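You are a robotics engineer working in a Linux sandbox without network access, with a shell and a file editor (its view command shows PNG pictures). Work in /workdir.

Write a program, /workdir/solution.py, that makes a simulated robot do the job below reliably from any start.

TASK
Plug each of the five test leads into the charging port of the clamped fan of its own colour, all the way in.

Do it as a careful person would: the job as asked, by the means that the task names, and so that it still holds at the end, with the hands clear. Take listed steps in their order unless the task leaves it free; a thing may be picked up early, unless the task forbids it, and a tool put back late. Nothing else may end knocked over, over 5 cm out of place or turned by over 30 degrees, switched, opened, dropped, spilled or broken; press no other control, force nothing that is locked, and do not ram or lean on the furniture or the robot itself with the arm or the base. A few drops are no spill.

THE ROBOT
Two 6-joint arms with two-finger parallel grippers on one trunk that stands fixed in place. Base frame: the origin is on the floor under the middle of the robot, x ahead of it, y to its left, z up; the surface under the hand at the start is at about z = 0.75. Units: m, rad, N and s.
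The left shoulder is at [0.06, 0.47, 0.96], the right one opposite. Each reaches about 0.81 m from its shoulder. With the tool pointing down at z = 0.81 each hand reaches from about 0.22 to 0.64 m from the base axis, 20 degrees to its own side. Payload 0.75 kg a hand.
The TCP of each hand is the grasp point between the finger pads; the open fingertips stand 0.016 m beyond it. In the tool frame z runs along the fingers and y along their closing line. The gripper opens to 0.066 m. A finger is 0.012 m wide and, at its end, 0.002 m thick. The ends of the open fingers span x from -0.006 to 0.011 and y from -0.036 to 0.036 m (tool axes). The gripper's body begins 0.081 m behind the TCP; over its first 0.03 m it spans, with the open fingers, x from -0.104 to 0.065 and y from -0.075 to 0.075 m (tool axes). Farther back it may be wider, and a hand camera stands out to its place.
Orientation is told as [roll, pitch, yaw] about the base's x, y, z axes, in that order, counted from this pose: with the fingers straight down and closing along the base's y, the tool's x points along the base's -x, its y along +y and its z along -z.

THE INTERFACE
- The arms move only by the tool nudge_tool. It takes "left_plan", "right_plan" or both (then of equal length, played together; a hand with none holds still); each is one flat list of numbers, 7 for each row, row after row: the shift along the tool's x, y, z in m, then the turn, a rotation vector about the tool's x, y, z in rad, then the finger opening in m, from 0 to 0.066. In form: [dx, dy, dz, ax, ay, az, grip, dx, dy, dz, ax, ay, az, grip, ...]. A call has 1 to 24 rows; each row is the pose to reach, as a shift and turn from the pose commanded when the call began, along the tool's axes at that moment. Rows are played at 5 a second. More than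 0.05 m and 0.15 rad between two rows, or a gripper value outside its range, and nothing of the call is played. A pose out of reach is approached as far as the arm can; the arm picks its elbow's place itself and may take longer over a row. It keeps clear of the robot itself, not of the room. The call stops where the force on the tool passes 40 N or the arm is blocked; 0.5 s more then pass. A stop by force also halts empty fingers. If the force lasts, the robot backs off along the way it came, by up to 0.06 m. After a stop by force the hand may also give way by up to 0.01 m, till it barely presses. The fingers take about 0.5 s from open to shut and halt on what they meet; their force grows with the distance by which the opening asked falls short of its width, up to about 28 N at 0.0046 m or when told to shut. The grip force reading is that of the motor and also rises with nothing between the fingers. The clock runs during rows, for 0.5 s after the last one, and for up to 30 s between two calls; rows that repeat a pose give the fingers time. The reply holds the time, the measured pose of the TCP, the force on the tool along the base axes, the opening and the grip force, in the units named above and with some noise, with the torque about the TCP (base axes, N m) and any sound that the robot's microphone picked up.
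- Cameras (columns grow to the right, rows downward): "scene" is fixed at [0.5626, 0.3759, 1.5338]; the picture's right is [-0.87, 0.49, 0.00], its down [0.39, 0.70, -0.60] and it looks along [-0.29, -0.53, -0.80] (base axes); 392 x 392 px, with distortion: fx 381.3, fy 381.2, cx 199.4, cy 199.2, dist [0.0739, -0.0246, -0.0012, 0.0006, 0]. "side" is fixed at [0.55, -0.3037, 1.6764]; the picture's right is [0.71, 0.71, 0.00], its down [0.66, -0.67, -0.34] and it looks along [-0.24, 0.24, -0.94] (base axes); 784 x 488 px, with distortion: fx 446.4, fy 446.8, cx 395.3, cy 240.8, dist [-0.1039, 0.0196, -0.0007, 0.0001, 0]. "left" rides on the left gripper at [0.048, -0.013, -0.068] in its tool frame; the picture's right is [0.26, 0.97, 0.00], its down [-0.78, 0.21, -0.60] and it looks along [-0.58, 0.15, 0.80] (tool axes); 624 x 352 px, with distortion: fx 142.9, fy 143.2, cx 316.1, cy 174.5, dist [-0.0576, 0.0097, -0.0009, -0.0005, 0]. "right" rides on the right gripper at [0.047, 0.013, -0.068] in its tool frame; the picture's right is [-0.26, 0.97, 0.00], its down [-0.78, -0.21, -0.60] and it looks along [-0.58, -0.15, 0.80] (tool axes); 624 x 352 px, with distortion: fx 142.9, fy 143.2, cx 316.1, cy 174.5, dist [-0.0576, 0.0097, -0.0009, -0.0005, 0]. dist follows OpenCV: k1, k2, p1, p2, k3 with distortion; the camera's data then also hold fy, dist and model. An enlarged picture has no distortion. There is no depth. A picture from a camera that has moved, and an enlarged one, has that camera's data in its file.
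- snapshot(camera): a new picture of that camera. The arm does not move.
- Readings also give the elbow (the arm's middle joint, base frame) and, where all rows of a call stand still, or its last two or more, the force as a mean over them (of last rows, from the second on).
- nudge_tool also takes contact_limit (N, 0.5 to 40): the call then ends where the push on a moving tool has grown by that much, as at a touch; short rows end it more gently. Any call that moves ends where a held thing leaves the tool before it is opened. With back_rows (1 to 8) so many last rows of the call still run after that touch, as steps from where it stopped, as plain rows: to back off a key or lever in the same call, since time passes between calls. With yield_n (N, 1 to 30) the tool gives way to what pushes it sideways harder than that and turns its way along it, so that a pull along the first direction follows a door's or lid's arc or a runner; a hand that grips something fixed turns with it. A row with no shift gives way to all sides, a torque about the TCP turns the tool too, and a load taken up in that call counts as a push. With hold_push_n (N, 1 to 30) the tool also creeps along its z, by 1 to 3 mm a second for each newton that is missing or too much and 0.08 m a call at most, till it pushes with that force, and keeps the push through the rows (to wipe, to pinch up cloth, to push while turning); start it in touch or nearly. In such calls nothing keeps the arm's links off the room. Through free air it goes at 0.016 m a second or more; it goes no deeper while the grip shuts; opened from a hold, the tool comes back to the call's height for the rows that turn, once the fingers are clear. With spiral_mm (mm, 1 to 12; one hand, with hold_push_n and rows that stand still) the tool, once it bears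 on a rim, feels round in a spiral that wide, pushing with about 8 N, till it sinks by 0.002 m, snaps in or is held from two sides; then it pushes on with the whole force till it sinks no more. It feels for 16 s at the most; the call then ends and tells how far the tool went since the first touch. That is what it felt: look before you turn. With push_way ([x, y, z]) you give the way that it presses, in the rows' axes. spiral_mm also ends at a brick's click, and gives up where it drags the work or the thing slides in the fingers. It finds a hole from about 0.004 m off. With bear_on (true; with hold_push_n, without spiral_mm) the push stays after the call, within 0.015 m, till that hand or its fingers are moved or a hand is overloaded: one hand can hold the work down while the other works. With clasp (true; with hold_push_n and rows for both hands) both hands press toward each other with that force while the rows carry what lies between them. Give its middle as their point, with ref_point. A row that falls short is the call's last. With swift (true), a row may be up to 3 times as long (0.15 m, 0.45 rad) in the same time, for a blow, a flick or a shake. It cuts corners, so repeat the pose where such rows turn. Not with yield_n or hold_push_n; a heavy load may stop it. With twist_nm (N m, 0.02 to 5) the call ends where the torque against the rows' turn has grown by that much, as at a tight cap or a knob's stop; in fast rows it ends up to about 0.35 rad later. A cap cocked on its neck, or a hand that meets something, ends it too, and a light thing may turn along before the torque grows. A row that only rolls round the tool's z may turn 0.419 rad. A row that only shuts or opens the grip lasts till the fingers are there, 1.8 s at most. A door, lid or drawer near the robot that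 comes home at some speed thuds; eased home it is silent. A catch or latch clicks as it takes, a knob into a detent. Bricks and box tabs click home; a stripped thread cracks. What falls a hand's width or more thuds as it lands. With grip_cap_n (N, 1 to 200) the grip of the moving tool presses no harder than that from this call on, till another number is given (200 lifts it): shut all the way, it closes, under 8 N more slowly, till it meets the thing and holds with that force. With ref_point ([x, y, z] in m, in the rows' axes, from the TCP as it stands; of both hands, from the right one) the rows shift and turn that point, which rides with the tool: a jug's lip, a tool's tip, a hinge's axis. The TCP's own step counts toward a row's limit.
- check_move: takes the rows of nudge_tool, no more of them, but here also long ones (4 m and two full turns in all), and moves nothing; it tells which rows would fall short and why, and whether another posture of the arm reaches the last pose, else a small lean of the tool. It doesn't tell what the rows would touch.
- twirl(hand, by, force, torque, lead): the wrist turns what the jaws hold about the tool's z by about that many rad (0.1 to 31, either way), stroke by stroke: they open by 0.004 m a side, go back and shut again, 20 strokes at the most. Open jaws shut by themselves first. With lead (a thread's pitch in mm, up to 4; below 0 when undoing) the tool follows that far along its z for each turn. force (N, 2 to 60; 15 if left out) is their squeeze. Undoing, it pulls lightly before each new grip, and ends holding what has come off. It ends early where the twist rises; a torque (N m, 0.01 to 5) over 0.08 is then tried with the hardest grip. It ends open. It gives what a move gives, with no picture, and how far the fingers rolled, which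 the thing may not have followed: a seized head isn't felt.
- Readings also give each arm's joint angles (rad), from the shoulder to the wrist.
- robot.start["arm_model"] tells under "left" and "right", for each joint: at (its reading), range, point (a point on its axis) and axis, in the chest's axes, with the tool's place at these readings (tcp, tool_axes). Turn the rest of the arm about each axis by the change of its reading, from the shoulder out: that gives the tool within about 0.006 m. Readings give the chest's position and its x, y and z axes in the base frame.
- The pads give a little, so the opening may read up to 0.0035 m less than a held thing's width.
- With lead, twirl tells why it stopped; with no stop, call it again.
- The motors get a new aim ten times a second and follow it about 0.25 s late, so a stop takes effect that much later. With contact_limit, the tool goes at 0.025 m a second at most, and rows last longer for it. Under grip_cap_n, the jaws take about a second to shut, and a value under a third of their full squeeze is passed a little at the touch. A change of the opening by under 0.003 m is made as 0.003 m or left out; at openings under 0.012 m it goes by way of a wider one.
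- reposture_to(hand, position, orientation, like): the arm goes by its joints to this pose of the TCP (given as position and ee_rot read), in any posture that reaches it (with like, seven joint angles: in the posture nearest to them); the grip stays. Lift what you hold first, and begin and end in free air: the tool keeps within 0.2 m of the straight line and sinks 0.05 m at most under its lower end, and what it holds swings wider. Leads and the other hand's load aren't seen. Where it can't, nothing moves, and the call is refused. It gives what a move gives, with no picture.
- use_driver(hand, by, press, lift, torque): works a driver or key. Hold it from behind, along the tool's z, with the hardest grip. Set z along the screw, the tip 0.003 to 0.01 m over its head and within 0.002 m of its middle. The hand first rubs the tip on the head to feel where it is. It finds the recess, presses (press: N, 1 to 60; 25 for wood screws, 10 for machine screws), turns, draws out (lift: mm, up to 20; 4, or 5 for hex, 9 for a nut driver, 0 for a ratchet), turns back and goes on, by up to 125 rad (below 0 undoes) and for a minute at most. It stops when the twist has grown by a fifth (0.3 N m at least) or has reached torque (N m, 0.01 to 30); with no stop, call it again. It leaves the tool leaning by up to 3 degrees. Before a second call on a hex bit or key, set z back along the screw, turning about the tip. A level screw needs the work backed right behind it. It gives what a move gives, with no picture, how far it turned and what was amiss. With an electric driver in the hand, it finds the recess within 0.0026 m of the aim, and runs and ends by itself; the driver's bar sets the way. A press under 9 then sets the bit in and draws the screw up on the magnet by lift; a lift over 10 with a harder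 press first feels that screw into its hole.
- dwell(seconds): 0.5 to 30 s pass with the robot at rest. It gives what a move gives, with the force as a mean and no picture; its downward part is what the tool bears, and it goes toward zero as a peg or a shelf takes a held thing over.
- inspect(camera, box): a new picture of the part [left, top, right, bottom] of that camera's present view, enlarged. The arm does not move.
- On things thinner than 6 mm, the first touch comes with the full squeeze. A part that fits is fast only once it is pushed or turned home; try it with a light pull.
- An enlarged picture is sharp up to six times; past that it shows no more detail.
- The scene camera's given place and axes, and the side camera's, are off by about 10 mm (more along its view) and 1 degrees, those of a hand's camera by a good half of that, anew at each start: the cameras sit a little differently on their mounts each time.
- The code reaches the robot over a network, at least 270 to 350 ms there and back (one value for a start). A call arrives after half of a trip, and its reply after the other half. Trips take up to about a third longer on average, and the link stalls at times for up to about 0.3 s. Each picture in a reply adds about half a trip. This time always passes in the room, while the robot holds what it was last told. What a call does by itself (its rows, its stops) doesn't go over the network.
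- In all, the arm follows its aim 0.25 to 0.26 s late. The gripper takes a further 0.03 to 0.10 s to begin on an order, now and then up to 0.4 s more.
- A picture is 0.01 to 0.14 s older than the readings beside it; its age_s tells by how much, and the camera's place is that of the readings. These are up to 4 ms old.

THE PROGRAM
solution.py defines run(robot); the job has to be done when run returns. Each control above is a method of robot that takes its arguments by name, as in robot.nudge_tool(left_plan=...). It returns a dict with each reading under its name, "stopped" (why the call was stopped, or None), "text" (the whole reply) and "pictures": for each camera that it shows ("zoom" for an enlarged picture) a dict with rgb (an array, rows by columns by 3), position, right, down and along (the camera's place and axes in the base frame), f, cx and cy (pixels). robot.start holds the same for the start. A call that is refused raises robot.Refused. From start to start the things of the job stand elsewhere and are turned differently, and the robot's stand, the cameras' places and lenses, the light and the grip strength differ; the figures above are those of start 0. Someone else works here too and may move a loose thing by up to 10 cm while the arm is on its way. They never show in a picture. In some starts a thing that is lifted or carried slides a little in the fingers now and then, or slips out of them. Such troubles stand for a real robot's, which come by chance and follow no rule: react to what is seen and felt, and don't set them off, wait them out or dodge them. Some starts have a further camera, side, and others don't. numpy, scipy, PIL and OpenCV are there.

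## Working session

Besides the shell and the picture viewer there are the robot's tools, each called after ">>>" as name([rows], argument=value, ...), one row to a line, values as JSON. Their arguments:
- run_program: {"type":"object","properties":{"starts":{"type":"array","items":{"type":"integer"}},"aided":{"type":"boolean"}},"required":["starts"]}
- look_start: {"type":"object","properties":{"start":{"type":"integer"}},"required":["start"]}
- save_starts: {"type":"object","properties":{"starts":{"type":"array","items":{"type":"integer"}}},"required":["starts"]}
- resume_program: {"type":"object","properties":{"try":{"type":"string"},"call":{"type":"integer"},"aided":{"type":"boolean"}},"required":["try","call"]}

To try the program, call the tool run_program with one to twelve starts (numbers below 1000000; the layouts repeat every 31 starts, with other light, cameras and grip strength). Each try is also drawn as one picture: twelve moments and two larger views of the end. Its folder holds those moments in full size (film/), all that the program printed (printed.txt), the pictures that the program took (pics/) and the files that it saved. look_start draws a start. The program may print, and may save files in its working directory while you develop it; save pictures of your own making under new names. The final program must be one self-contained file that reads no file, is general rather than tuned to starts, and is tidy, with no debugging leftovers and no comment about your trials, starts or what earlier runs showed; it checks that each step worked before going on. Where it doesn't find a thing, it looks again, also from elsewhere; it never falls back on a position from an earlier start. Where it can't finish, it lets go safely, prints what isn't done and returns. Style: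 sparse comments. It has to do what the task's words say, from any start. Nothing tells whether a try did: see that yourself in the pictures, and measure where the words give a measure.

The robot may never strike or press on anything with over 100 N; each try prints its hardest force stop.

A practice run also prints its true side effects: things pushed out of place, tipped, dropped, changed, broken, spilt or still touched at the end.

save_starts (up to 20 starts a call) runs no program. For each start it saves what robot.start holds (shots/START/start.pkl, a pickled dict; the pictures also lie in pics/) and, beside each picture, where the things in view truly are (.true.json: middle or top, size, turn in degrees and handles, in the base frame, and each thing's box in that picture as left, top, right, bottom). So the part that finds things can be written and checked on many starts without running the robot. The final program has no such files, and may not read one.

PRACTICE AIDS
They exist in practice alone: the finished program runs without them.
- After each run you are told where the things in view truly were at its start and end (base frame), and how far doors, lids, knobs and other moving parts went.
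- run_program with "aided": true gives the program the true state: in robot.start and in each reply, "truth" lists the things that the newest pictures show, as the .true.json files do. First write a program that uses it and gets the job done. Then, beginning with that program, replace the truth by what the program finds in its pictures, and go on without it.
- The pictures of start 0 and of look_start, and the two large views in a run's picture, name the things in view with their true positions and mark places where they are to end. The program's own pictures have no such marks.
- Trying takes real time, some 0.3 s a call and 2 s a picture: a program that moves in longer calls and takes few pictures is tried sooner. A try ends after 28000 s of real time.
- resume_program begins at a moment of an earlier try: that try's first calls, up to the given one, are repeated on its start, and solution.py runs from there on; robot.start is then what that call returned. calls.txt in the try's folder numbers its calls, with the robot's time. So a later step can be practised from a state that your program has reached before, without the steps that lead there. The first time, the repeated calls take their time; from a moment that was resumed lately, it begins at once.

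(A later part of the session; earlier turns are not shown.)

```bash
cd /workdir; cat src/g_hand.py
```

```text
# ---------------------------------------------------------------- handling

class Trouble(Exception):
    pass


def port_pose(index, depth=0.0):
    return pose(position=(depth, (index - 2) * PORT_PITCH, 0))


def grip_for(pitch, back=0.0):
    """The tool's pose in a plug's frame: the fingers beside its body, their tips level with its underside."""
    tips = PLUG_MIDDLE + [-0.001 - back, 0, 0.005 * abs(np.sin(pitch)) - BODY[2] / 2]
    return pose(attitude(pitch), tips) @ pose(position=-FINGERTIP)


def backed(tool, distance):
    return tool @ pose(position=-distance * Z)


def gap_to(points, boxes):
    """The gap between these points and boxes, each given as its middle and half size."""
    return min(((np.abs(points - middle) - half).max(1).min() for middle, half in boxes), default=np.inf)


def room(tool, boxes):
    """The gap that the half-open fingers leave to these boxes."""
    edges = np.vstack([finger(RELEASE, sign, length)[6:] for length in np.arange(0, 0.08, 0.004) for sign in (-1, 1)])
    return gap_to(apply(tool, np.vstack([edges * [1, share, 1] for share in (1, 0.7, 0.4, 0.1)])), boxes)


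def palm_clear(tool, filled):
    points = apply(tool, PALM)
    return points[:, 2].min() > 0.008 - PORT_HEIGHT and gap_to(points, solids(filled)) > 0.002


def solids(filled):
    """Boxes around the fixture and the plugs that are in."""
    boxes = [(port_pose(index, HANDLE[0] / 2)[:3, 3], HANDLE / 2) for index in range(5)]
    boxes += [(port_pose(index, -0.017)[:3, 3], (0.017, 0.007, 0.005)) for index in filled]
    return boxes + [((GROMMET[0] + 0.1, 0, -0.03), (0.105, 0.235, 0.07))]


class Hand:
    """What one arm can do at the fixture. Poses passed in and out are in the fixture's frame."""

    def __init__(self, robot, side):
        self.arm = Arm(robot, side)
        self.survey = None
        self.held, self.colour = None, None

    def world(self, T):
        return self.survey.frame @ T

    def local(self, T):
        return inverse(self.survey.frame) @ T

    def stretch(self, T):
        """How near the arm is to the end of its reach, or its camera to the robot's pedestal."""
        x, _, z = apply(self.world(T), CAMERA_CORNER)
        return max(self.arm.chain.stretch(self.world(T)), REACH - 5 * max(x - PEDESTAL[0], z - PEDESTAL[1]))

    def within_reach(self, T, limit=REACH):
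        while self.arm.chain.stretch(T) > limit:
            toward = (self.arm.chain.points[1] - T[:3, 3]) * [1, 1, 0]
            T = moved(T, 0.002 * toward / norm(toward))
        return T

    def above(self, T):
        return self.within_reach(backed(T, max(0, CLEAR_HEIGHT - T[2, 3]) / max(0.6, -T[2, 2])))

    def travel(self, T):
        """Moves the empty hand, over the fans and cords if it has far to go."""
        arm, target = self.arm, self.within_reach(self.world(T))
        near = norm((target - arm.tool)[:2, 3]) < 0.03
        if not ((near or arm.go(self.above(arm.tool), self.above(target))) and arm.go(target, pace=0.02, rest=1)):
            raise Trouble("the hand was stopped on its way")

    def park(self, shift=(0, 0, 0)):
        arm = self.arm
        clear = self.above(arm.tool)
        higher = self.within_reach(moved(clear, np.array([-0.01, 0, max(0, 0.93 - clear[2, 3])])), 0.955)
        arm.go(clear, higher, pose(attitude(-0.1), np.array([0.31, 0.39 * arm.sign, 1.0]) + shift))

    def best_grip(self, plugs, filled, steepest):
        """The easiest grip that suits a plug at all these places, as (cost, grip); the cost is infinite if none does."""
        best = (np.inf, None)
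        cords = [(port_pose(index, -0.05)[:3, 3], (0.025, 0.004, 0.004)) for index in filled]
        for pitch, back in itertools.product(np.arange(-0.05, steepest - 0.01, -0.1), (0, 0.003, 0.006)):
            grip = grip_for(pitch, back)
            stretch = max(self.stretch(plug @ grip) for plug in plugs)
            cost = 0.25 * abs(pitch - PITCH) + 10 * back + max(stretch, 0.9) + 4 * max(stretch - 0.945, 0)
            if stretch < REACH - 0.003 and cost < best[0] and palm_clear(plugs[0] @ grip, filled):
                gap = min(room(plug @ grip, solids(filled)) for plug in plugs)
                cost += 30 * max(0.007 - gap, 0) + 10 * max(0.004 - room(plugs[0] @ grip, cords), 0)
                if gap > 0.002 and cost < best[0]:
                    best = (cost, grip)
        return best

    # Calibration

    def find_fingers(self):
        arm, nominal, fits = self.arm, self.arm.mount, []
        for shift in ((0, 0, 0), (0.08, -0.08 * arm.sign, -0.04), (0.04, -0.2 * arm.sign, 0)):
            self.park(shift)
            views = []
            for opening in (0.025, 0.06):
                arm.set_grip(opening)
                views.append(arm.look(apply(arm.tool, FINGERTIP - 0.01 * Z), 3.5))
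            fits.append(fit_mount(views, nominal))
            if fits[-1][1] > 0.75:
                break
        arm.mount = max(fits, key=lambda found: found[1])[0]
        log('fingers', [round(f[1], 2) for f in fits], mm(difference(np.eye(4), inverse(nominal) @ arm.mount)))

    def find_fixture(self):
        """Finds the fans and calibrates the arm on their ports. Returns their colours from right to left."""
        arm, mount = self.arm, self.arm.mount
        stations = ((0.33, 0.06, 1.02, -0.3), (0.42, 0.08, 1.02, -0.4), (0.3, 0.0, 1.05, -0.2), (0.34, 0.2, 1.05, -0.3),
                    (0.28, 0.06, 1.0, -0.45), (0.38, 0.04, 1.04, -0.35))
        for attempt, (x, y, z, pitch) in enumerate(stations):
            arm.offsets, arm.mount, arm.grip = np.zeros(6), mount, OPEN
            arm.go(self.within_reach(pose(attitude(pitch), (x, y * arm.sign, z)), 0.955), rest=1)
            view = arm.look()
            fans = find_fans(view, arm.camera(view), mount, 0.35 - 0.04 * attempt)
            if fans:
                self.survey = Survey(arm, view, fans[1])
                with contextlib.suppress(Trouble):
                    if self.sight_ports():
                        return fans[0]
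                self.park()
            log('FIXTURE MISSED', fans)
        raise Trouble("the fans were not found")

    def sight_ports(self):
        arm, survey = self.arm, self.survey
        near = [index for index in range(5)[::-arm.sign] if self.stretch(port_pose(index) @ grip_for(PITCH)) < 0.95]
        outer, middle, inner = (near[0], near[len(near) // 2], near[-1]) if near else (2 + 2 * arm.sign,) * 3
        inward = -arm.sign * Y
        for index, offset, pitch, spread in ((middle, [-0.07, 0, 0.05], -0.4, 0),
                                             (middle, [-0.04, 0, 0.06] - 0.02 * inward, -0.45, 2),
                                             (outer, [-0.085, 0, -0.01] + 0.01 * inward, -0.35, 0),
                                             (outer, [-0.03, 0, 0.02], -0.35, 0),
                                             (inner, [-0.085, 0, -0.01], -0.35, 0),
                                             (inner, [-0.03, 0, 0.02], -0.35, 0)):
            self.travel(port_pose(index) @ pose(attitude(pitch), offset))
            for other in sorted(range(max(0, index - spread), min(5, index + spread + 1)), key=lambda k: abs(k - index)):
                if spread == 0 or other != index:
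                    self.sight_port(other)
            if len(survey.sightings) == 5 and spread:
                return False
        return survey.agreeing() >= max(5, len(survey.sightings) - 7)

    def sight_port(self, index):
        arm, survey = self.arm, self.survey
        here = arm.lens.at(arm.joints, arm.width)
        if survey.hidden(here, index):
            return False
        return survey.sight(arm.look(survey.port(index)[:3, 3], 6 if survey.doubt(here, index) < 0.004 else 3.5), index)

    def preview(self, index, grip):
        """Sights a port from the posture in which the plug will go in."""
        self.arm.grip = OPEN
        self.travel(port_pose(index, -0.008) @ grip)
        seen = self.sight_port(index)
        log('sight', seen, self.survey.residuals(self.survey.x)[-2:].round(1))

    # Looking for plugs

    def scan(self, y, filled):
        arm = self.arm
        arm.grip = OPEN
        self.travel(self.local(self.within_reach(self.world(pose(attitude(-0.25), (-0.055, y, 0.09))), 0.955)))
        view = arm.look(apply(arm.camera(), (0, -0.62, 1)), 1.8)
        return TableMap(view, self.local(arm.camera(view)), arm.mount, filled)

    def look_at(self, plug, grip, distance=0.03):
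        arm = self.arm
        arm.grip = 0.05
        self.travel(backed(plug @ grip, distance))
        view = arm.look(apply(self.world(plug), PLUG_MIDDLE), 6)
        return view, self.local(arm.camera(view))

    def measure_lying(self, plug, grip, colour, least):
        """A close look at a loose plug: its exact pose, or None if less than this share of it is seen."""
        for distance in (0.03, 0.055):
            view, camera = self.look_at(plug, grip, distance)
            found, share = plug_on_table(view, camera, self.arm.mount, plug, colour)
            log('lying', round(share, 2), mm(apply(found, PLUG_MIDDLE) - [0, 0, LYING]), Rotation.from_matrix(found[:3, :3]).as_euler('xyz').round(2))
            if share > least:
                return found
        return None

    def measure_seated(self, index, grip, colour):
        """A close look at the plug in a port: its pose and how far it is from home, or None."""
        home = self.local(self.survey.port(index)) @ pose(position=TIP[0] * X)
        for distance in (0.03, 0.05):
            view, camera = self.look_at(home, grip, distance)
            found, share = plug_in_port(view, camera, self.arm.mount, home, colour)
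            log('seated', colour, round(share, 2), round(body_colours(view, inverse(camera) @ found)[colour], 2), mm(difference(home, found)))
            if share > 0.5:
                error = difference(home, found)
                return found, max(-error[0], 0.012 * abs(error[5]))
        return None

    def measure_held(self):
        arm = self.arm
        if arm.width < 0.0095:
            raise Trouble("the plug slipped out")
        view = arm.look(apply(arm.tool @ self.held, PLUG_MIDDLE + 0.002 * X), 6)
        held, share = plug_in_hand(view, arm.mount, self.held, self.colour)
        log('held', round(share, 2), mm(difference(np.eye(4), inverse(self.held) @ held)), arm.width)
        if share > 0.35:
            self.held = held
            shares = body_colours(view, inverse(arm.mount) @ held)
            other = max(("white", *TINTED), key=shares.get)
            if shares[other] > 0.5 and shares[self.colour] < 0.1 and (other, self.colour) != ("white", "black"):
                self.colour = other
                raise Trouble(f"the {other} plug was taken for it")

    # Moving plugs

    def advance(self, target, point, way, gaps, tolerance):
        """Leads the tool along a line, by way of these distances from the target. True if its point arrives on line."""
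        arm = self.arm
        for gap in gaps + gaps[-1:] * 5:
            if not arm.steer(moved(target, -gap * way)) or arm.short:
                raise Trouble("the hand was stopped")
            error = apply(arm.tool, point) - apply(target, point)
            log('  0.0', mm(error + MOUTH * way * (abs(way[2]) < .1)), mm(arm.sag).round(), level=2)
            along = error @ way
            if gap == gaps[-1] and norm(error - along * way) < tolerance and along > -gap - 0.0015:
                return True
        return False

    def grasp(self, plug, grip, colour):
        """Shuts the fingers on a plug; higher up if a cord lies beside it."""
        arm, target = self.arm, self.world(plug @ grip)
        gaps = np.array([0.014, 0.011, 0.007, 0.0035, 0.001]) + 0.004 * abs(plug[2, 1])
        arm.grip = 0.02
        arm.go(backed(target, 0.017), pace=0.008)
        self.advance(target, FINGERTIP, target[:3, 2], list(gaps), 0.0012)
        for again in (True, False):
            arm.set_grip(0.0)
            gap = (apply(arm.tool, FINGERTIP) - apply(target, FINGERTIP)) @ self.world(plug)[:3, :3]
            log('pick', mm(gap), arm.width)
            if 0.0102 < arm.width < 0.0126:
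                self.held, self.colour = inverse(grip) @ pose(position=-gap * [1, 0, 1]), colour
                return
            if arm.width < 0.0102 or not again:
                break
            arm.set_grip(0.02)
            arm.go(moved(target, 0.014 * Z), pace=0.005)
            self.advance(target, FINGERTIP, -Z, [0.011, 0.007, 0.0035], 0.0012)
        self.let_go()
        raise Trouble("the fingers did not close on the plug")

    def pick(self, plug, grip, colour):
        self.grasp(plug, grip, colour)
        self.carry(moved(plug, np.array([min(-0.003, -0.015 - plug[0, 3]), 0, 0.02])))
        self.measure_held()

    def plug(self):
        return self.local(self.arm.tool @ self.held)

    def carry(self, *plugs):
        stops = [self.within_reach(self.world(plug @ inverse(self.held)), REACH + 0.005) for plug in plugs]
        if not self.arm.go(*stops, pace=0.012, rest=1):
            raise Trouble("the hand was stopped while carrying")

    def bring(self, goal, filled):
        """Carries the held plug to the goal, around the plugs that are already in."""
        (x, y, z), end = self.plug()[:3, 3], goal[1, 3]
        passed = [port for port in (port_pose(index)[1, 3] for index in filled) if min(y, end) - 0.04 < port < max(y, end) + 0.04]
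        if passed:
            last = end if goal[2, 3] < -0.01 else np.clip(end, min(passed) - 0.04, max(passed) + 0.04)
            stops = [(-0.05, y, z), (-0.05, y, 0.02), (-0.05, last, 0.02)]
        else:
            stops = [(min(x, -0.03), y, max(z, goal[2, 3]))]
        self.carry(*[pose(position=stop) for stop in stops], goal)

    def let_go(self):
        arm = self.arm
        arm.relax()
        arm.set_grip(RELEASE)
        self.held = None
        arm.go(self.within_reach(backed(arm.tool, 0.032)), pace=0.008, rest=1)

    def lay_down(self, spot, filled):
        self.bring(moved(spot, 0.03 * Z), filled)
        self.carry(moved(spot, 0.012 * Z))
        self.advance(self.world(spot @ inverse(self.held)), FINGERTIP, -Z, [0.008, 0.004, 0.0015], 0.005)
        self.let_go()

    # Plugging in

    def from_port(self, index):
        """The shift and turn of the held plug's end from a port's mouth."""
        return difference(np.eye(4), inverse(self.survey.port(index)) @ self.arm.tool @ self.held)

    def lead_in(self, index, offset):
        """Brings the held plug's end to a port's mouth. True if it arrives on line."""
        port = self.survey.port(index)
        target = port @ pose(position=offset + MOUTH * X) @ inverse(self.held)
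        return self.advance(target, self.held[:3, 3], port[:3, 0], [0.014, 0.01, 0.007, 0.004, 0.002, 0.0], 0.0009)

    def press(self, index, offset):
        """Pushes harder step by step, for as long as the plug keeps on line. True once it snaps home.

        Once the plug is inside, the port guides it and the arm follows."""
        arm, port, push, progress = self.arm, self.survey.port(index), 0.0, 0.0
        arm.sounds = ""
        error = self.from_port(index)[:3] - offset
        while push < 32:
            if progress < 0.001:
                push += 2.5
                arm.add_push(self.held[:3, 3], port[:3, 0], 2.5)
            line, slack = offset + arm.drift(push), 0.001 * (error[0] > ENTERED)
            step = np.r_[error[0] + 0.0006, np.clip(error[1:], -slack, slack) * [1, 0]]
            free = arm.steer(port @ pose(position=line + step) @ inverse(self.held))
            before, error = error, self.from_port(index)[:3] - line
            progress = error[0] - before[0]
            log(' %4.1f' % push, mm(error + offset), arm.force.round(), mm(arm.sag + arm.load).round(), arm.sounds, level=2)
            jammed = push > 9 and error[0] < min(ENTERED, 0.00018 * push - 0.0006)
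            astray = norm(error[1:]) > 0.0016 + 1.2 * slack or error[0] > TIP[0] + 0.0035
            if "snap" in arm.sounds or jammed or astray or not free or arm.width < 0.0095:
                break
        arm.relax()
        return "snap" in arm.sounds

    def withdraw(self, index):
        """Draws the held plug straight out of a port."""
        port = self.survey.port(index)
        self.advance(port @ pose(position=-0.014 * X) @ inverse(self.held), self.held[:3, 3], -port[:3, 0],
                     [0.012, 0.008, 0.004, 0.0], 0.003)

    def pull_out(self, index):
        """Pulls harder step by step until the held plug is out of its port."""
        arm, port = self.arm, self.survey.port(index)
        for _ in range(12):
            arm.add_push(self.held[:3, 3], -port[:3, 0], 2.5)
            if not arm.steer(moved(arm.tool, -0.0006 * port[:3, 0])) or self.from_port(index)[0] < ENTERED:
                break
            log('   pull', mm(self.from_port(index)[:3]), arm.sounds)
        arm.relax()
        if self.from_port(index)[0] > ENTERED:
            self.let_go()
            raise Trouble("the plug did not come out")
        self.withdraw(index)
        self.measure_held()

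    def insert(self, index):
        """Plugs the held plug in and lets go. True if it was heard to snap home, False if it only seems home."""
        inside = False
        for y, z in [(0, 0)] * 3 + [(0.7, 0), (-0.7, 0), (0, 0.8), (0, -0.8), (0, 0), (1.3, 0), (-1.3, 0), (0, 1.5), (0, -1.5)]:
            error = self.from_port(index)
            inside = not inside and error[0] > ENTERED and norm(error[1:3]) < 0.002 and norm(error[3:]) < 0.1
            if inside:
                snapped = self.press(index, error[:3] * [0, 0.5, 0.5])
            else:
                if error[0] > -0.008:
                    self.withdraw(index)
                self.measure_held()
                tool, offset = port_pose(index, TIP[0]) @ inverse(self.held), np.array([0, y, z]) / 1000
                if room(tool, solids(())) < 0.001 or self.stretch(tool) > REACH + 0.003 or tool[2, 2] > -0.7:
                    raise Trouble("the plug sits badly in the fingers")
                snapped = self.lead_in(index, offset) and self.press(index, offset)
            log('push', snapped, mm(self.from_port(index)[:3]), self.arm.sounds, 'sighted')
            if snapped or inside and self.from_port(index)[0] > TIP[0] - 0.001:
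                self.let_go()
                return snapped
        self.withdraw(index)
        raise Trouble("the plug did not go in")
```

```bash
cd /workdir; cat src/c_port.py src/d_survey.py src/e_plug.py
```

```text
# ---------------------------------------------------------------- ports

def find_port(view, camera, centre, search):
    """The port near `centre` (both in the fixture's frame): its pixel, apparent scale and contrast, or None."""
    step = 0.00015 if search < 0.008 else 0.00025
    n = int((search + 0.008) / step)
    ys, zs = np.meshgrid(*[np.arange(-n, n + 1) * step] * 2)
    to_camera = inverse(camera)
    uv = view.project(apply(to_camera, centre + ys[..., None] * Y + zs[..., None] * Z))
    grey = cv2.GaussianBlur(view.rgb.mean(2), (0, 0), 0.7)
    flat = view.sample(uv, grey)
    allowed = cv2.erode(view.holds(uv, 1).astype(np.uint8), np.ones((int(0.006 / step), int(0.012 / step)), np.uint8))
    allowed = (allowed > 0) & (np.hypot(ys, zs) <= search)
    best = (0.0,)
    for scale in (0.86, 0.93, 1.0, 1.07, 1.15) if search >= 0.008 else (1.0,):
        a, b = PORT_HALF * scale / step
        odd = lambda size: int(size / 2) * 2 + 1
        inner = np.log(cv2.blur(flat ** 2, (odd(1.8 * a), odd(1.5 * b))) ** 0.5 + 12)
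        rim = PORT_RIM * scale / step
        level = np.log(cv2.blur(flat, (odd(1.8 * a), odd(0.6 * rim))) + 12)
        upright = np.log(cv2.blur(flat, (odd(0.6 * rim), odd(1.5 * b))) + 12)
        sides = [np.roll(level, s * round(b + rim / 2), 0) for s in (-1, 1)]
        sides += [np.roll(upright, s * round(a + rim / 2), 1) for s in (-1, 1)]
        score = np.where(allowed, 0.7 * np.min(sides, 0) + 0.3 * np.mean(sides, 0) - inner, 0)
        row, column = np.unravel_index(score.argmax(), score.shape)
        best = max(best, (score[row, column], row, column, a, b))
    if best[0] < 0.42:
        return None
    score, row, column, a, b = best
    middle, half = np.array([column, row], float), np.array([a, b])
    for axis in (0, 1, 0, 1):
        lo, hi = np.round(middle[1 - axis] + np.array([-0.65, 0.65]) * half[1 - axis]).astype(int)
        slope = np.gradient((flat if axis == 0 else flat.T)[lo:hi + 1].mean(0))
        edges = []
        for sign in (-1, 1):
            near = round(middle[axis] + sign * half[axis]) + np.arange(-round(0.0007 / step), round(0.0005 / step) + 1)[::sign] * sign
            edges.append(peaks(near.astype(float), sign * slope[np.clip(near, 0, 2 * n)][None])[0][0])
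        middle[axis], half[axis] = np.mean(edges), (edges[1] - edges[0]) / 2
    spot = centre + np.r_[0, (middle - n) * step]
    return view.project(apply(to_camera, spot)), half * step / PORT_HALF, score, spot


class Survey:
    """The row of ports as one arm sees it. Fitting it also calibrates that arm's joints and camera."""

    SIGMA = np.r_[0.02, 0.012, 0.012, 0.045, 0.035, 0.045, [0.0006] * 3, [0.002] * 3,
                  0.05, 0.05, 0.0004, 0.08, [0.0003] * 15]

    def __init__(self, arm, overview, ports):
        self.arm, self.mount = arm, arm.mount
        self.x = self.prior = np.r_[np.zeros(12), ports.mean(0), np.zeros(16)]
        pixels = overview.project(apply(inverse(arm.camera(overview)), ports))
        self.sightings = [(overview, index, uv, 6.0) for index, uv in enumerate(pixels)]
        self.refit()

    @property
    def frame(self):
        """The fixture's frame: at the middle port, x into it, z up."""
        return pose(turn(self.x[15] * Z), self.x[12:15])

    def port(self, index, x=None):
        """A port's pose: x points into it, z up."""
        x = self.x if x is None else x
        offset = (index - 2) * PORT_PITCH * Y + x[16 + 3 * index:19 + 3 * index]
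        return pose(turn(x[15] * Z), x[12:15]) @ pose(position=offset)

    def camera(self, view, x):
        return self.arm.chain.tool(view.joints + x[:6]) @ self.mount @ twist(x[6:12])

    def doubt(self, view, index):
        """How far from its expected place, within the fan's face, the port may appear in this view."""
        def seen(x):
            return apply(inverse(self.camera(view, x)), self.port(index, x)[:3, 3])

        camera = inverse(self.port(index)) @ self.camera(view, self.x)

        def on_face(x):
            ray = camera[:3, :3] @ seen(x)
            return (camera[:3, 3] - ray * camera[0, 3] / ray[0])[1:]

        J = np.array([on_face(self.x + step) for step in 1e-6 * np.eye(len(self.x))]).T * 1e6
        return np.sqrt(np.linalg.eigvalsh(J @ self.covariance @ J.T).max())

    def hidden(self, view, index):
        camera = self.camera(view, self.x)
        rim = apply(self.port(index), [[0, y, z] for y in (-0.0065, 0, 0.0065) for z in (-0.003, 0.003)])
        uv = view.project(apply(inverse(camera), rim))
        return not (view.holds(uv) & clear_of(finger_shapes(view, self.arm.mount), uv, 0)).all()

    def sight(self, view, index):
        """Looks for a port in a view and takes it into the fit if it agrees with the rest."""
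        if self.hidden(view, index):
            return False
        search = min(0.035, 0.0015 + 3 * self.doubt(view, index))
        found = find_port(view, inverse(self.port(index)) @ self.camera(view, self.x), np.zeros(3), search)
        if found is None:
            return False
        self.sightings.append((view, index, found[0], 1.0))
        self.refit()
        return True

    def residuals(self, x):
        cameras = {id(view): inverse(self.camera(view, x)) for view, *_ in self.sightings}
        ports = [self.port(index, x)[:3, 3] for index in range(5)]
        return np.concatenate([(view.project(apply(cameras[id(view)], ports[index])) - uv) / noise
                               for view, index, uv, noise in self.sightings])

    def refit(self):
        self.x, self.covariance = fit(self.residuals, self.x, self.prior, self.SIGMA, 1, soft=1000)
        self.x, self.covariance = fit(self.residuals, self.x, self.prior, self.SIGMA, 2, soft=3)
        self.arm.offsets, self.arm.mount = self.x[:6], self.mount @ twist(self.x[6:12])

    def agreeing(self):
        """How many close sightings the fit explains."""
        return int(np.sum(np.linalg.norm(self.residuals(self.x).reshape(-1, 2)[5:], axis=1) < 3))


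# ---------------------------------------------------------------- plugs
# A plug's frame lies in the middle of its metal end, x pointing out of it, z across its flat side.

def plug_at(rotation, middle):
    return pose(rotation, middle) @ pose(position=-PLUG_MIDDLE)


def lying_at(x, y, yaw=0.0):
    """The pose, in the fixture's frame, of a plug flat on the table with its middle at this place."""
    return plug_at(turn(yaw * Z), (x, y, LYING))


def levelled(plug, share):
    """A plug's pose with only this share of its tilt."""
    roll, pitch, yaw = Rotation.from_matrix(plug[:3, :3]).as_euler("xyz")
    rotation = Rotation.from_euler("xyz", [np.clip(share * roll, -0.7, 0.7), share * pitch, yaw])
    return plug_at(rotation.as_matrix(), apply(plug, PLUG_MIDDLE))


def plug_parts():
    """Corners of the body, the metal tip and the strain relief."""
    signs = grid((-1, 1), (-1, 1), (-1, 1))
    octant = np.array([v for v in itertools.product(range(5), repeat=3) if sum(v) == 4])
    rounded = BODY / 2 - BODY_ROUND + BODY_ROUND * octant / np.linalg.norm(octant, axis=1)[:, None]
    body = (signs[:, None] * rounded).reshape(-1, 3) + PLUG_MIDDLE
    section = signs[:4] * (Y + Z)
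    tip = np.vstack([section * TIP / 2 - TIP[0] * X, section * TIP / 2 - TIP_CHAMFER[0] * X,
                     section * (TIP / 2 - TIP_CHAMFER)])
    angles = np.arange(16) * np.pi / 8
    ring = np.c_[np.zeros(16), np.cos(angles), np.sin(angles)]
    relief = np.vstack([ring * 0.003, ring * 0.00225 - RELIEF * X]) - (TIP[0] + BODY[0]) * X
    return body, tip, relief


def plug_edges(view, T, spacing):
    """Points of the visible outline of a plug at pose T in the camera's frame, and their normals in the picture."""
    parts = plug_parts()
    body, _, relief = (uv[hull(uv)] for uv in (view.project(apply(T, corners)) for corners in parts))
    edges = []
    for corners, cover in zip(parts, (relief, body, None)):
        weights, normals = outline(view, apply(T, corners), spacing)
        points = weights @ corners
        if cover is None:
            keep = weights[:, :16].any(1) & weights[:, 16:].any(1)
        else:
            keep = depth_in(cover, view.project(apply(T, points))) < -0.0004 * view.f[0] / T[2, 3]
        edges.append(np.c_[points, normals][keep])
    return np.hsplit(np.vstack(edges), [3])


def clear_of(shapes, uv, margin):
    clear = np.ones(uv.shape[:-1], bool)
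    for shape in shapes:
        clear &= depth_in(shape, uv) < -margin
    return clear


def colour_mask(view, colour):
    return likeness(tones(view.rgb, np.median(view.rgb[..., 1])), colour)


def search_plug(view, T, trials, blockers, colour, blur=0.2):
    """Of the trial twists of a plug about its middle, the one whose outline best fits the edges and the colour."""
    scale = view.f[0] / T[2, 3] / 1000
    image = cv2.GaussianBlur(np.dstack([np.sqrt(view.rgb), colour_mask(view, colour)]), (0, 0), blur * scale + 0.4)
    points, normals = plug_edges(view, T, 3.5 * blur * scale)
    turned = (points - PLUG_MIDDLE) @ Rotation.from_rotvec(trials[:, 3:]).as_matrix().transpose(0, 2, 1)
    uv = view.project(apply(T, turned + trials[:, None, :3] + PLUG_MIDDLE))
    gap = (1.75 * blur * scale + 0.5) * normals
    step = view.sample(uv - gap, image) - view.sample(uv + gap, image)
    score = np.minimum(np.linalg.norm(step[..., :3], axis=2), 2.0) + 2 * step[..., 3]
    usable = view.holds(uv, 2) & clear_of(blockers, uv, 0.2 * scale)
    best = trials[np.where(usable, score, 1.0).mean(1).argmax()]
    return T @ pose(position=PLUG_MIDDLE) @ twist(best) @ pose(position=-PLUG_MIDDLE)


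def fit_plug(view, T, expected, sigma, blockers):
    """Fits a plug's outline, starting at T. Poses are in the camera's frame; sigma is in the plug's.

    Returns the pose and the share of the outline that was found."""
    image = cv2.GaussianBlur(np.sqrt(view.rgb), (0, 0), 0.8)
    scale = view.f[0] / T[2, 3] / 1000
    middle = pose(position=PLUG_MIDDLE)
    x = difference(np.eye(4), inverse(expected @ middle) @ T @ middle)
    for reach in np.array([0.7, 0.5, 0.3, 0.2]) * scale + 1:
        points, normals = plug_edges(view, T, 0.2 * scale + 1)
        uv = view.project(apply(T, points))
        usable = view.holds(uv, reach) & clear_of(blockers, uv, 0.2 * scale)
        if usable.sum() < 20:
            return T, 0.0
        points, normals, uv = points[usable], normals[usable], uv[usable]
        offsets, values = profiles(view, image, uv, normals, round(reach))
        shift, strength = peaks(offsets, np.linalg.norm(np.gradient(values, axis=1), axis=2))
        found = uv + shift[:, None] * normals
        trust = np.clip(strength / 0.2, 0, 1)

        def residuals(x):
            uv = view.project(apply(expected @ middle @ twist(x), points - PLUG_MIDDLE))
            return ((uv - found) * normals).sum(1) * trust / 2

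        x, _ = fit(residuals, x, 0, sigma, 3, soft=max(0.35, reach / 10))
        T = expected @ middle @ twist(x) @ inverse(middle)
    return T, float(np.mean((np.abs(residuals(x)) < 0.5 * trust) & (trust > 0.4)))


def finger_shapes(view, mount, signs=(-1, 1)):
    shapes = [view.project(apply(inverse(mount), finger(view.width, sign, 0.055))) for sign in signs]
    return [uv[hull(uv)] for uv in shapes]


def plug_in_hand(view, mount, expected, colour):
    """The held plug's pose in the tool's frame, and the share of its outline that was found."""
    blockers = finger_shapes(view, mount, [np.sign(mount[1, 3])])
    T, sigma = inverse(mount) @ expected, [0.004, 0.0003, 0.002, 0.02, 0.15, 0.02]
    best, best_share = fit_plug(view, T, T, sigma, blockers)
    margin = 0.03
    for pitches in np.split(span(0.7, 0.1), 3):
        trials = grid(span(0.0105, 0.0007), [0], span(0.0045, 0.0009), [0], pitches, [0])
        found, share = fit_plug(view, search_plug(view, T, trials, blockers, colour), T, sigma, blockers)
        if share > best_share + margin:
            best, best_share, margin = found, share, 0.0
    return mount @ best, best_share


def plug_in_port(view, camera, mount, home, colour):
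    """The pose of a plug that is in its port, straight or askew, and the share of its outline that was found."""
    fingers, expected = finger_shapes(view, mount), inverse(camera) @ home
    straight = grid(span(0.0035, 0.0005) - 0.002, span(0.001, 0.0005), [0], [0], [0], [0])
    T = search_plug(view, expected, straight, fingers, colour)
    T, share = fit_plug(view, T, expected, [0.003, 0.0005, 0.0003, 0.02, 0.03, 0.02], fingers)
    if share < 0.6:
        askew = grid(span(0.0035, 0.0007) - 0.002, span(0.001, 0.001), [0], [0], span(0.2, 0.05), span(0.25, 0.025))
        askew[:, :3] += np.cross(askew[:, 3:], PLUG_MIDDLE)
        other = search_plug(view, expected, askew, fingers, colour)
        other, other_share = fit_plug(view, other, other, [0.003, 0.001, 0.001, 0.05, 0.05, 0.05], fingers)
        if other_share > share + 0.15:
            T, share = other, other_share
    return camera @ T, share


def body_colours(view, T):
    """How much of a plug's body has each colour. Glare counts for the tint that shows around it."""
    uv = view.project(apply(T, plug_parts()[0]))
    inside = cv2.fillConvexPoly(np.zeros(view.rgb.shape[:2], np.uint8), np.round(uv[hull(uv)]).astype(np.int32), 1)
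    tone = tones(view.rgb[inside > 0], np.median(view.rgb[..., 1]))
    shares = {colour: likeness(tone, colour).sum() / (len(tone) + 1) for colour in COLOURS}
    tint = max(TINTED, key=shares.get)
    glare = shares["white"] * np.clip((shares[tint] - 0.05) / 0.15, 0, 1)
    shares[tint] += glare
    shares["white"] -= glare
    return shares


def plug_on_table(view, camera, mount, guess, colour):
    """A loose plug's pose near the guess, and the share of its outline that was found.

    It may lie flat, be propped on a cord, or be held tilted by its own."""
    fingers, fits = finger_shapes(view, mount), []
    x, y, _ = apply(guess, PLUG_MIDDLE)
    rests = [(0, 0, [0]), (0, 0, [0.004, 0.01])]
    for roll, pitch in itertools.product((0, 0.5, -0.5, 1, -1), (0, 0.35, 0.7)):
        if roll or pitch:
            rests.append((roll, pitch, 0.002 * abs(roll) + 0.014 * pitch + np.array([0, 0.005])))
    for roll, pitch, heights in rests:
        flat = len(heights) == 1
        tilt = Rotation.from_euler("xyz", [roll, pitch, 0]).as_matrix()
        coarse = grid(span(0.014, 0.002), span(0.014, 0.002), heights, [0], [0], span(0.45, 0.15))
        coarse = np.hstack([coarse[:, :3] @ tilt, coarse[:, 3:] @ tilt])
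        fine = grid(span(0.003, 0.00075), span(0.0015, 0.00075), span(0 if flat else 0.002, 0.002), [0], [0],
                    span(0.12, 0.06))
        sigma = [0.003, 0.003, 0.0005, 0.02, 0.02, 0.1] if flat else [0.003, 0.003, 0.003, 0.15, 0.12, 0.1]
        for end in (0, np.pi):
            T = inverse(camera) @ plug_at(turn((heading(guess) + end) * Z) @ tilt, (x, y, LYING))
            T = search_plug(view, search_plug(view, T, coarse, fingers, colour, 0.5), fine, fingers, colour)
            for _ in range(1 if flat else 2):
                T, share = fit_plug(view, T, T, sigma, fingers)
            if flat or apply(camera @ T, PLUG_MIDDLE)[2] > LYING - 0.002:
                share *= min(1.0, 3 * body_colours(view, T)[colour] ** 2)
                fits.append((share - (0 if flat else 0.05), len(fits), T))
        if max(fits)[0] > 0.8:
            break
    share, _, T = max(fits)
    return camera @ T, share
```

```bash
cd /workdir; cat src/f_find.py; cat dev/rec.py dev/main.py dev/drop.py; cat brief.sh odd.sh; diff -r old/src_038 src
```

```text
# ---------------------------------------------------------------- colours and overviews

def tones(rgb, level):
    """Logarithmic redness, blueness and brightness against the given level."""
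    red, green, blue = np.moveaxis(np.log(rgb + 10), -1, 0)
    return np.stack([red - green, blue - green, green - np.log(level + 10)], -1)


def colour_cast(rgb):
    """A camera's surplus of red, green and blue, judged by the green mat."""
    red, blue, bright = np.moveaxis(tones(cv2.blur(rgb, (3, 3)), np.median(rgb[..., 1])), -1, 0)
    mat = (red + blue < -0.15) & (red < -0.04) & (blue < 0.03) & (bright > -0.3)
    if mat.mean() < 0.05:
        return np.zeros(3)
    return np.clip([np.median(red[mat]) - MAT[0], 0, np.median(blue[mat]) - MAT[1]], -0.12, 0.12)


def balanced(rgb, cast):
    """The picture without its cast; what is overexposed has none."""
    share = np.clip((255 - rgb.max(-1, keepdims=True)) / 40, 0, 1)
    return np.clip((rgb + 10) * np.exp(-cast * share) - 10, 0, 255).astype(np.float32)


def likeness(tone, colour):
    low, high = COLOURS[colour]
    inside = np.minimum(tone - low, high - tone) / [0.08, 0.08, 0.25]
    return np.clip(inside + 0.5, 0, 1).prod(-1).astype(np.float32)


def top_view(view, camera, xs, ys, height):
    """The picture laid onto a level plane (rows along x), and the pixel that each point came from."""
    points = np.stack(np.broadcast_arrays(xs[:, None], ys, height), -1)
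    seen = apply(inverse(camera), points)
    uv = view.project(seen)
    uv[seen[..., 2] < 0.3 * np.linalg.norm(seen, axis=-1)] = -9
    return view.sample(uv), uv


def find_fans(view, camera, mount, least):
    """The fans' colours from right to left and their ports' rough places; None if one scores below `least`."""
    step = 0.003
    xs, ys = np.arange(0.22, 0.72, step), np.arange(-0.42, 0.42, step)
    rgb, uv = top_view(view, camera, xs, ys, TABLE + PORT_HEIGHT + HANDLE[2] / 2)
    tone = tones(rgb, np.median(view.rgb[:view.size[1] // 3, :, 1]))
    visible = view.holds(uv) & clear_of(finger_shapes(view, mount), uv, 0)
    maps = []
    for colour in COLOURS:
        like = likeness(tone, colour) * visible
        handle = cv2.blur(like, (8, 13), anchor=(4, 0))
        ahead = np.maximum(cv2.blur(like, (8, 6), anchor=(4, 5)), 1.5 * cv2.blur(like, (8, 24), anchor=(4, 23)))
        flanks = (np.roll(handle, 13, 1) + np.roll(handle, -13, 1)) / 2
        maps.append(np.maximum(handle - 0.5 * np.roll(ahead, 4, 0) - 0.5 * flanks, 0))
    maps = np.array(maps)
    near = np.array([cv2.dilate(m, np.ones((3, 3), np.uint8)) for m in maps])
    best = (0.0,)
    for scale, yaw in itertools.product(np.arange(0.8, 1.25, 0.06), np.arange(-0.36, 0.37, 0.06)):
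        places = np.round(np.outer(np.arange(-2, 3), [-np.sin(yaw), np.cos(yaw)]) * scale * PORT_PITCH / step).astype(int)
        stack = np.array([np.roll(near, -place, (1, 2)) for place in places])
        total = stack.max(0).sum(0) + stack.max(1).sum(0)
        middle = np.unravel_index(total.argmax(), total.shape)
        table = stack[:, :, middle[0], middle[1]]
        order = linear_sum_assignment(-table)[1]
        if table[range(5), order].sum() > best[0]:
            best = (table[range(5), order].sum(), table[range(5), order].min(), order, places + middle)
    if best[0] == 0 or best[1] < least:
        return None
    ports = []
    for index, (row, column) in zip(*best[2:]):
        rows, columns = np.indices(maps[index].shape)
        weights = maps[index] ** 6 * (np.hypot(rows - row, columns - column) < 6)
        ports.append([np.average(xs[rows], weights=weights), np.average(ys[columns], weights=weights),
                      TABLE + PORT_HEIGHT])
    return [list(COLOURS)[index] for index in best[2]], np.array(ports)


class TableMap:
    """The table in front of the fans, from above, in the fixture's frame."""

    STEP = 0.0015

    def __init__(self, view, camera, mount, filled):
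        self.xs, self.ys = np.arange(-0.21, 0.1, self.STEP), np.arange(-0.36, 0.36, self.STEP)
        height = 0.005 - PORT_HEIGHT
        rgb, uv = top_view(view, camera, self.xs, self.ys, height)
        points = np.stack(np.broadcast_arrays(self.xs[:, None], self.ys, height), -1)
        rays = points - camera[:3, 3]
        at_face = camera[:3, 3] - rays * camera[0, 3] / np.maximum(rays[..., :1], 1e-3)
        behind_fans = (points[..., 0] > 0) & (at_face[..., 2] > -0.019) & (np.abs(at_face[..., 1]) < 0.24)
        in_box = (points[..., 0] > GROMMET[0] - 0.003) & (np.abs(points[..., 1]) < 0.23)
        in_tool = rays @ camera[:3, :3] @ mount[:3, :3].T
        edge = FINGERTIP + 0.008 * X - mount[:3, 3]
        behind_hand = in_tool[..., 0] * edge[2] < in_tool[..., 2] * edge[0]
        steep = -rays[..., 2] > 0.55 * np.linalg.norm(rays, axis=-1)
        self.seen = view.holds(uv) & steep & ~(behind_fans | in_box | behind_hand)
        at_ports = camera[:3, 3] - rays * camera[2, 3] / rays[..., 2:]
        for index in filled:
            self.seen &= (at_ports[..., 0] < -0.027) | (np.abs(at_ports[..., 1] - (index - 2) * PORT_PITCH) > 0.01)
        work = self.seen & (points[..., 0] > -0.12) & (np.abs(points[..., 1]) < 0.25)
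        level = np.median(rgb[work, 1]) if work.any() else 128
        tone = tones(rgb, level)
        self.like = {colour: likeness(tone, colour) * self.seen for colour in COLOURS}
        table = cv2.medianBlur(rgb[..., 1].astype(np.uint8), 31)
        bright, not_green = tones(rgb, table)[..., 2] - 0.06, tone[..., :2].max(-1) + 0.13
        glare = np.clip(np.minimum(bright, not_green) / 0.08, 0, 1) * self.seen
        self.light = np.max([glare] + [self.like[colour] for colour in TINTED], 0)

    def shapes(self, mask, count):
        """Patches of a plug's shape, best first, as (score, row, column, yaw)."""
        yaws, scores = np.arange(-8, 8) * np.pi / 16, []
        for yaw in yaws:
            body, *flanks = (cv2.filter2D(mask, -1, self.strip(yaw, 0.011, half, offset))
                             for offset, half in ((0, 0.0052), (-0.0125, 0.003), (0.0125, 0.003)))
            scores.append(body - 0.5 * np.max(flanks, 0) - 0.5 * np.mean(flanks, 0))
        score, best = np.max(scores, 0) - 0.25 * (self.xs[:, None] < -0.14), np.argmax(scores, 0)
        for _ in range(count):
            row, column = np.unravel_index(score.argmax(), score.shape)
            if score[row, column] > 0.3:
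                yield score[row, column], row, column, yaws[best[row, column]]
            cv2.circle(score, (int(column), int(row)), 14, 0, -1)

    def strip(self, yaw, length, width, offset=0.0):
        xs, ys = np.mgrid[-14:15, -14:15] * self.STEP
        along, across = xs * np.cos(yaw) + ys * np.sin(yaw), ys * np.cos(yaw) - xs * np.sin(yaw)
        inside = (np.abs(along) < length) & (np.abs(across - offset) < width)
        return inside / inside.sum()

    def plugs(self, colours):
        """Likely plugs of these colours, as (score, colour, pose); a plug's direction may be reversed.

        Glare can turn a coloured plug white, so white counts a little for the other light colours too."""
        if "black" in colours:
            for score, row, column, yaw in self.shapes(self.like["black"], 4):
                yield score, "black", lying_at(self.xs[row], self.ys[column], yaw)
        for score, row, column, yaw in self.shapes(self.light, 7):
            white, *tints = (cv2.filter2D(self.like[colour], -1, self.strip(yaw, 0.015, 0.008))[row, column]
                             for colour in ("white", *TINTED))
            signs = np.r_[0.065 * white, np.add(tints, 0.02 * white)] / (sum(tints) + 0.06 * white + 0.005)
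            for colour, sign in zip(("white", *TINTED), signs):
                if colour in colours:
                    yield score * np.sqrt(np.clip(sign, 0, 1)), colour, lying_at(self.xs[row], self.ys[column], yaw)

    def cords(self):
        """How much of each colour (rows) leaves each grommet (columns)."""
        rows = (self.xs > GROMMET[0] - 0.04) & (self.xs < GROMMET[0] - 0.008)
        return np.array([[self.like[colour][rows][:, np.abs(self.ys - grommet(index)[1]) < 0.008].max(1).mean()
                          for index in range(5)] for colour in COLOURS])


def grommet(index):
    return GROMMET + (index - 2) * PORT_PITCH * Y


import pickle, time, sys, base64, zlib
np.set_printoptions(precision=4, suppress=True, linewidth=170)
LOG = []
class Rec:
    def __init__(s, robot):
        s._r = robot; s.start = robot.start; s.Refused = robot.Refused; s.n = 0; s.truth = robot.start.get('truth'); s.tag = ''
        LOG.append(dict(name='start', kw={}, r=robot.start, tag=''))
    def __getattr__(s, name):
        f = getattr(s._r, name)
        def call(**kw):
            r = f(**kw); s.n += 1
            if r.get('truth'): s.truth = r['truth']
            fr = sys._getframe(1); names = []
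            while fr and len(names) < 7: names.append(fr.f_code.co_name); fr = fr.f_back
            tag = next((n for n in names if n not in ('look', '_hook', 'look_at', 'play', 'go', 'call')), '')
            LOG.append(dict(name=name, kw=kw, r=r, tag=s.tag or tag))
            if name == 'nudge_tool' and [l for l in extra(r) if not l.startswith('stops so far')]: log('   !', tag, *extra(r))
            return r
        return call
REC = []
def log(*a, level=1):
    t = ' '.join(str(x) for x in a); n = REC[0].n if REC else 0
    open('full.txt', 'a').write(f'[{n}] {t}\n')
def save(): pickle.dump(LOG, open('log.pkl', 'wb'))
def tru(T, name):
    for t in T or []:
        if t['name'] == name: return t
def mm(v): return np.round(np.asarray(v) * 1000, 1)
def extra(r): return [l for l in r['text'].split('\n') if not l.startswith(('left_', 'right_', 'chest', 'clock')) and 'joints allow' not in l]
def dump(name, **objs):
    for o in objs.values():
        if isinstance(o, Arm): o._robot, o.robot = o.robot, None
    import copy
    def plain(o):
        if isinstance(o, (Arm, Chain, View, Survey)): return ('obj', type(o).__name__, {k: plain(v) for k, v in o.__dict__.items() if k not in ('robot', '_robot', 'arm', 'rgb', 'reply')})
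        if isinstance(o, (list, tuple)): return type(o)(plain(v) for v in o)
        return o
    pickle.dump({k: plain(v) for k, v in objs.items()}, open(name, 'wb'))
    for o in objs.values():
        if isinstance(o, Arm): o.robot = o._robot
def undump(data):
    def build(o):
        if isinstance(o, tuple) and len(o) == 3 and isinstance(o[0], str) and o[0] == 'obj':
            n = globals()[o[1]].__new__(globals()[o[1]]); n.__dict__.update({k: build(v) for k, v in o[2].items()}); return n
        if isinstance(o, (list, tuple)): return type(o)(build(v) for v in o)
        return o
    return {k: build(v) for k, v in pickle.loads(data).items()}
_look = Arm.look
def _hook(arm, *a, **k):
    v = _look(arm, *a, **k); fr = sys._getframe(1); loc = {}
    for _ in range(4):
        for key in ('self', 'plug', 'colour', 'index'):
            if fr and key in fr.f_locals: loc.setdefault(key, fr.f_locals[key])
        fr = fr and fr.f_back
    h = loc.pop('self')
    if getattr(h, 'survey', None): LOG[-1]['ctx'] = dict(dict(camera=h.local(arm.camera(v)), mount=arm.mount, width=v.width, frame=h.survey.frame, held=h.held, side=arm.side, colour=h.colour), **loc)
    return v
final_run = run
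def run(robot):
    Arm.look = _hook
    R = Rec(robot); REC.append(R)
    try: main(R)
    finally: save()
def main(R):
    final_run(R)
_carry = Hand.carry
PLANS = [
 [('blue', 'port', 0), ('pink', 'over', .5)],
 [('white', 'port', 0), ('yellow', 'over', .45)],
 [('black', 'port', 0), ('yellow', 'over', .8)],
 [('pink', 'port', 0), ('yellow', 'port', 0)],
 [('pink', 'over', .8), ('yellow', 'over', .25)],
 [('pink', 'over', .25), ('yellow', 'over', .62)],
]
TODO = []
def _dropping(self, *plugs):
    for k, (colour, phase, f) in enumerate(TODO):
        if colour != self.colour or abs(plugs[-1][2, 3]) > .001 or sys._getframe(1).f_code.co_name != 'bring': continue
        if phase == 'over' and len(plugs) == 4:
            mid = pose(position=plugs[1][:3, 3] * (1 - f) + f * plugs[2][:3, 3]); _carry(self, *plugs[:2], mid)
        elif phase == 'port': _carry(self, *plugs)
        else: continue
        del TODO[k]; log('TROUBLE injected drop', colour, phase, f)
        self.arm.set_grip(0.02); self.arm.set_grip(0.0)
        raise Trouble('the hand was stopped while carrying')
    _carry(self, *plugs)
def main(R):
    k = PICK[round(R.start['left_position'][0], 4)] if 0 else int(abs(R.start['left_position'][0] * 1e4 + R.start['right_position'][1] * 1e4)) % 6
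    TODO[:] = PLANS[k]; Hand.carry = _dropping; print('plan', k)
    final_run(R)
#!/bin/bash
# usage: brief.sh RUNPREFIX  -> compact digest of each start
for d in /workdir/runs/$1_start*; do echo "== $(basename $d)"; python3 - $d <<'P'
import sys,re
out=[]
for l in open(sys.argv[1]+'/full.txt'):
    n,t=l.rstrip().split('] ',1); n=n[1:]; w=t.split()
    nums=lambda s:[float(x) for x in re.findall(r'-?\d+\.?\d*',s)]
    if w[0] in('TAKE',): out.append(f"\n{n}:{w[1]} {w[2][0]}{w[4]} {'in' if abs(nums(t)[-1])<1 else 'mv'}")
    elif w[0]=='lying': out.append(f"L{w[1]}")
    elif w[0]=='pick': v=nums(t); out.append(f"P({v[0]:.0f},{v[1]:.0f},{v[2]:.0f} w{v[3]*1000:.1f})")
    elif w[0]=='held': v=nums(t); out.append(f"H{w[1]}"+(f"[dx{v[1]:.0f} dz{v[3]:.0f} p{v[5]:.0f}]" if max(abs(v[1]),abs(v[3]))>2.5 or abs(v[5])>120 else ''))
    elif w[0]=='push': v=nums(t); out.append(('OK' if w[1]=='True' else 'FAIL')+f"({v[0]},{v[1]},{v[2]})"+('' if 'snap' in t or w[1]!='True' else 'nosnap')+('' if 'sighted' in t else 'u'))
    elif w[0]=='seated': v=nums(t); out.append(f"S{w[1][:2]}{w[2]}/{v[2]}")
    elif w[0]=='sight' and (w[1]!='True' or max(map(abs,nums(t)))>2.5): out.append(t.replace(' ',''))
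    elif w[0]=='!' and 'snap' not in t: out.append(f"\n  {n} "+re.sub(r'stops so far: \d+, the hardest at \d+ N','',t).strip()[:110]+'\n')
    elif w[0] in('TROUBLE','FIXTURE','ERR'): out.append(f"\n  {n} "+t[:100])
    elif w[0] in('left','right'): out.append(f"{w[0]} {w[6]}/{w[7]}")
    elif w[0]=='fingers': out.append('F'+t[8:t.index(']')+1].replace('np.float64',''))
print(' '.join(out))
P
done
#!/bin/bash
# only the noteworthy bits of each start
./brief.sh $1 | grep -oE "^== .*|TROUBLE.*|FIXTURE.*|! .*|FAIL\([^)]*\)|[LH]0\.[0-6][0-9]*(\[[^]]*\])?|H[01]\.[0-9]*\[[^]]*\]|S[a-z][a-z]0\.[0-6][0-9]*/[^ ]*|sight[^ ]*|nosnap|w(1[3-9]|[0-9])\.[0-9]|F\[\(0\.[0-8][^]]*\]" | cut -c1-120 | tr '\n' ' ' | sed 's/== /\n/g'; echo
diff -r old/src_038/h_job.py src/h_job.py
18c18
<         self.ports, self.anchors, self.lying, self.taken_from = {}, {}, {}, {}
---
>         self.ports, self.anchors, self.lying, self.origins = {}, {}, {}, {}
40a41
>         self.origins = {colour: anchor[1] for colour, anchor in self.anchors.items()}
114a116
>             beyond = np.r_[beyond, -0.223, 0.223]
117,118c119,121
<                 cost += min(effort, self.overhang(colour, places[other]))
<                 if effort + self.failures[other] < self.overhang(colour, places[other]):
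---
>                 hindrance = self.overhang(colour, places[other]) * (1 + 9 * self.helps[other])
>                 cost += min(effort, hindrance)
>                 if effort + self.failures[other] < hindrance:
130,140c133,138
<         """The last plugged lead that runs right over this plug, or crosses its lead if it keeps failing; or None."""
<         def stretch(colour):
<             return sorted((self.anchors[colour][1], side_of(self.home(colour))))
< 
<         for other in reversed(self.taken_from):
<             over = colour in self.lying and abs(side_of(self.lying[colour]) - side_of(self.home(other))) < 0.026
<             crosses = stretch(other)[0] < stretch(colour)[1] and stretch(colour)[0] < stretch(other)[1]
<             stuck = self.failures[colour] > 2 + 2 * self.helps[colour]
<             if other in self.seated and self.helps[colour] < 3 and (over or crosses and stuck):
<                 return other
<         return None
---
>         """The leads to take out again for a plug that keeps failing: the one beside it, after any that cross that one."""
>         if colour not in self.lying or not self.seated or self.failures[colour] < 3 + 3 * self.helps[colour]:
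>             return []
>         gap, nearest = min((abs(side_of(self.lying[colour]) - side_of(self.home(other))), other) for other in self.seated)
>         crossing = [other for other in self.seated - {nearest} if self.overhang(other, self.origins[nearest]) > 3]
>         return crossing + [nearest] if gap < 0.06 else []
169c167
<         poses = [levelled(plug, share) for share in (1, 0.6, 0.3)]
---
>         poses = [levelled(plug, share) for share in (1, 0.6, 0.3)[self.failures[colour] // 2 % 3:]]
198,199c196
<             self.taken_from.pop(colour, None)
<             self.taken_from[colour] = y
---
>             self.origins[colour] = y
237c234
<         for spot in self.free_spots(colour, self.taken_from[colour]):
---
>         for spot in self.free_spots(colour, self.origins[colour]):
276c273,274
<             self.attempt(self.in_the_way(hindered[0]), self.unplug)
---
>             for other in self.in_the_way(hindered[0]):
>                 self.attempt(other, self.unplug)
```

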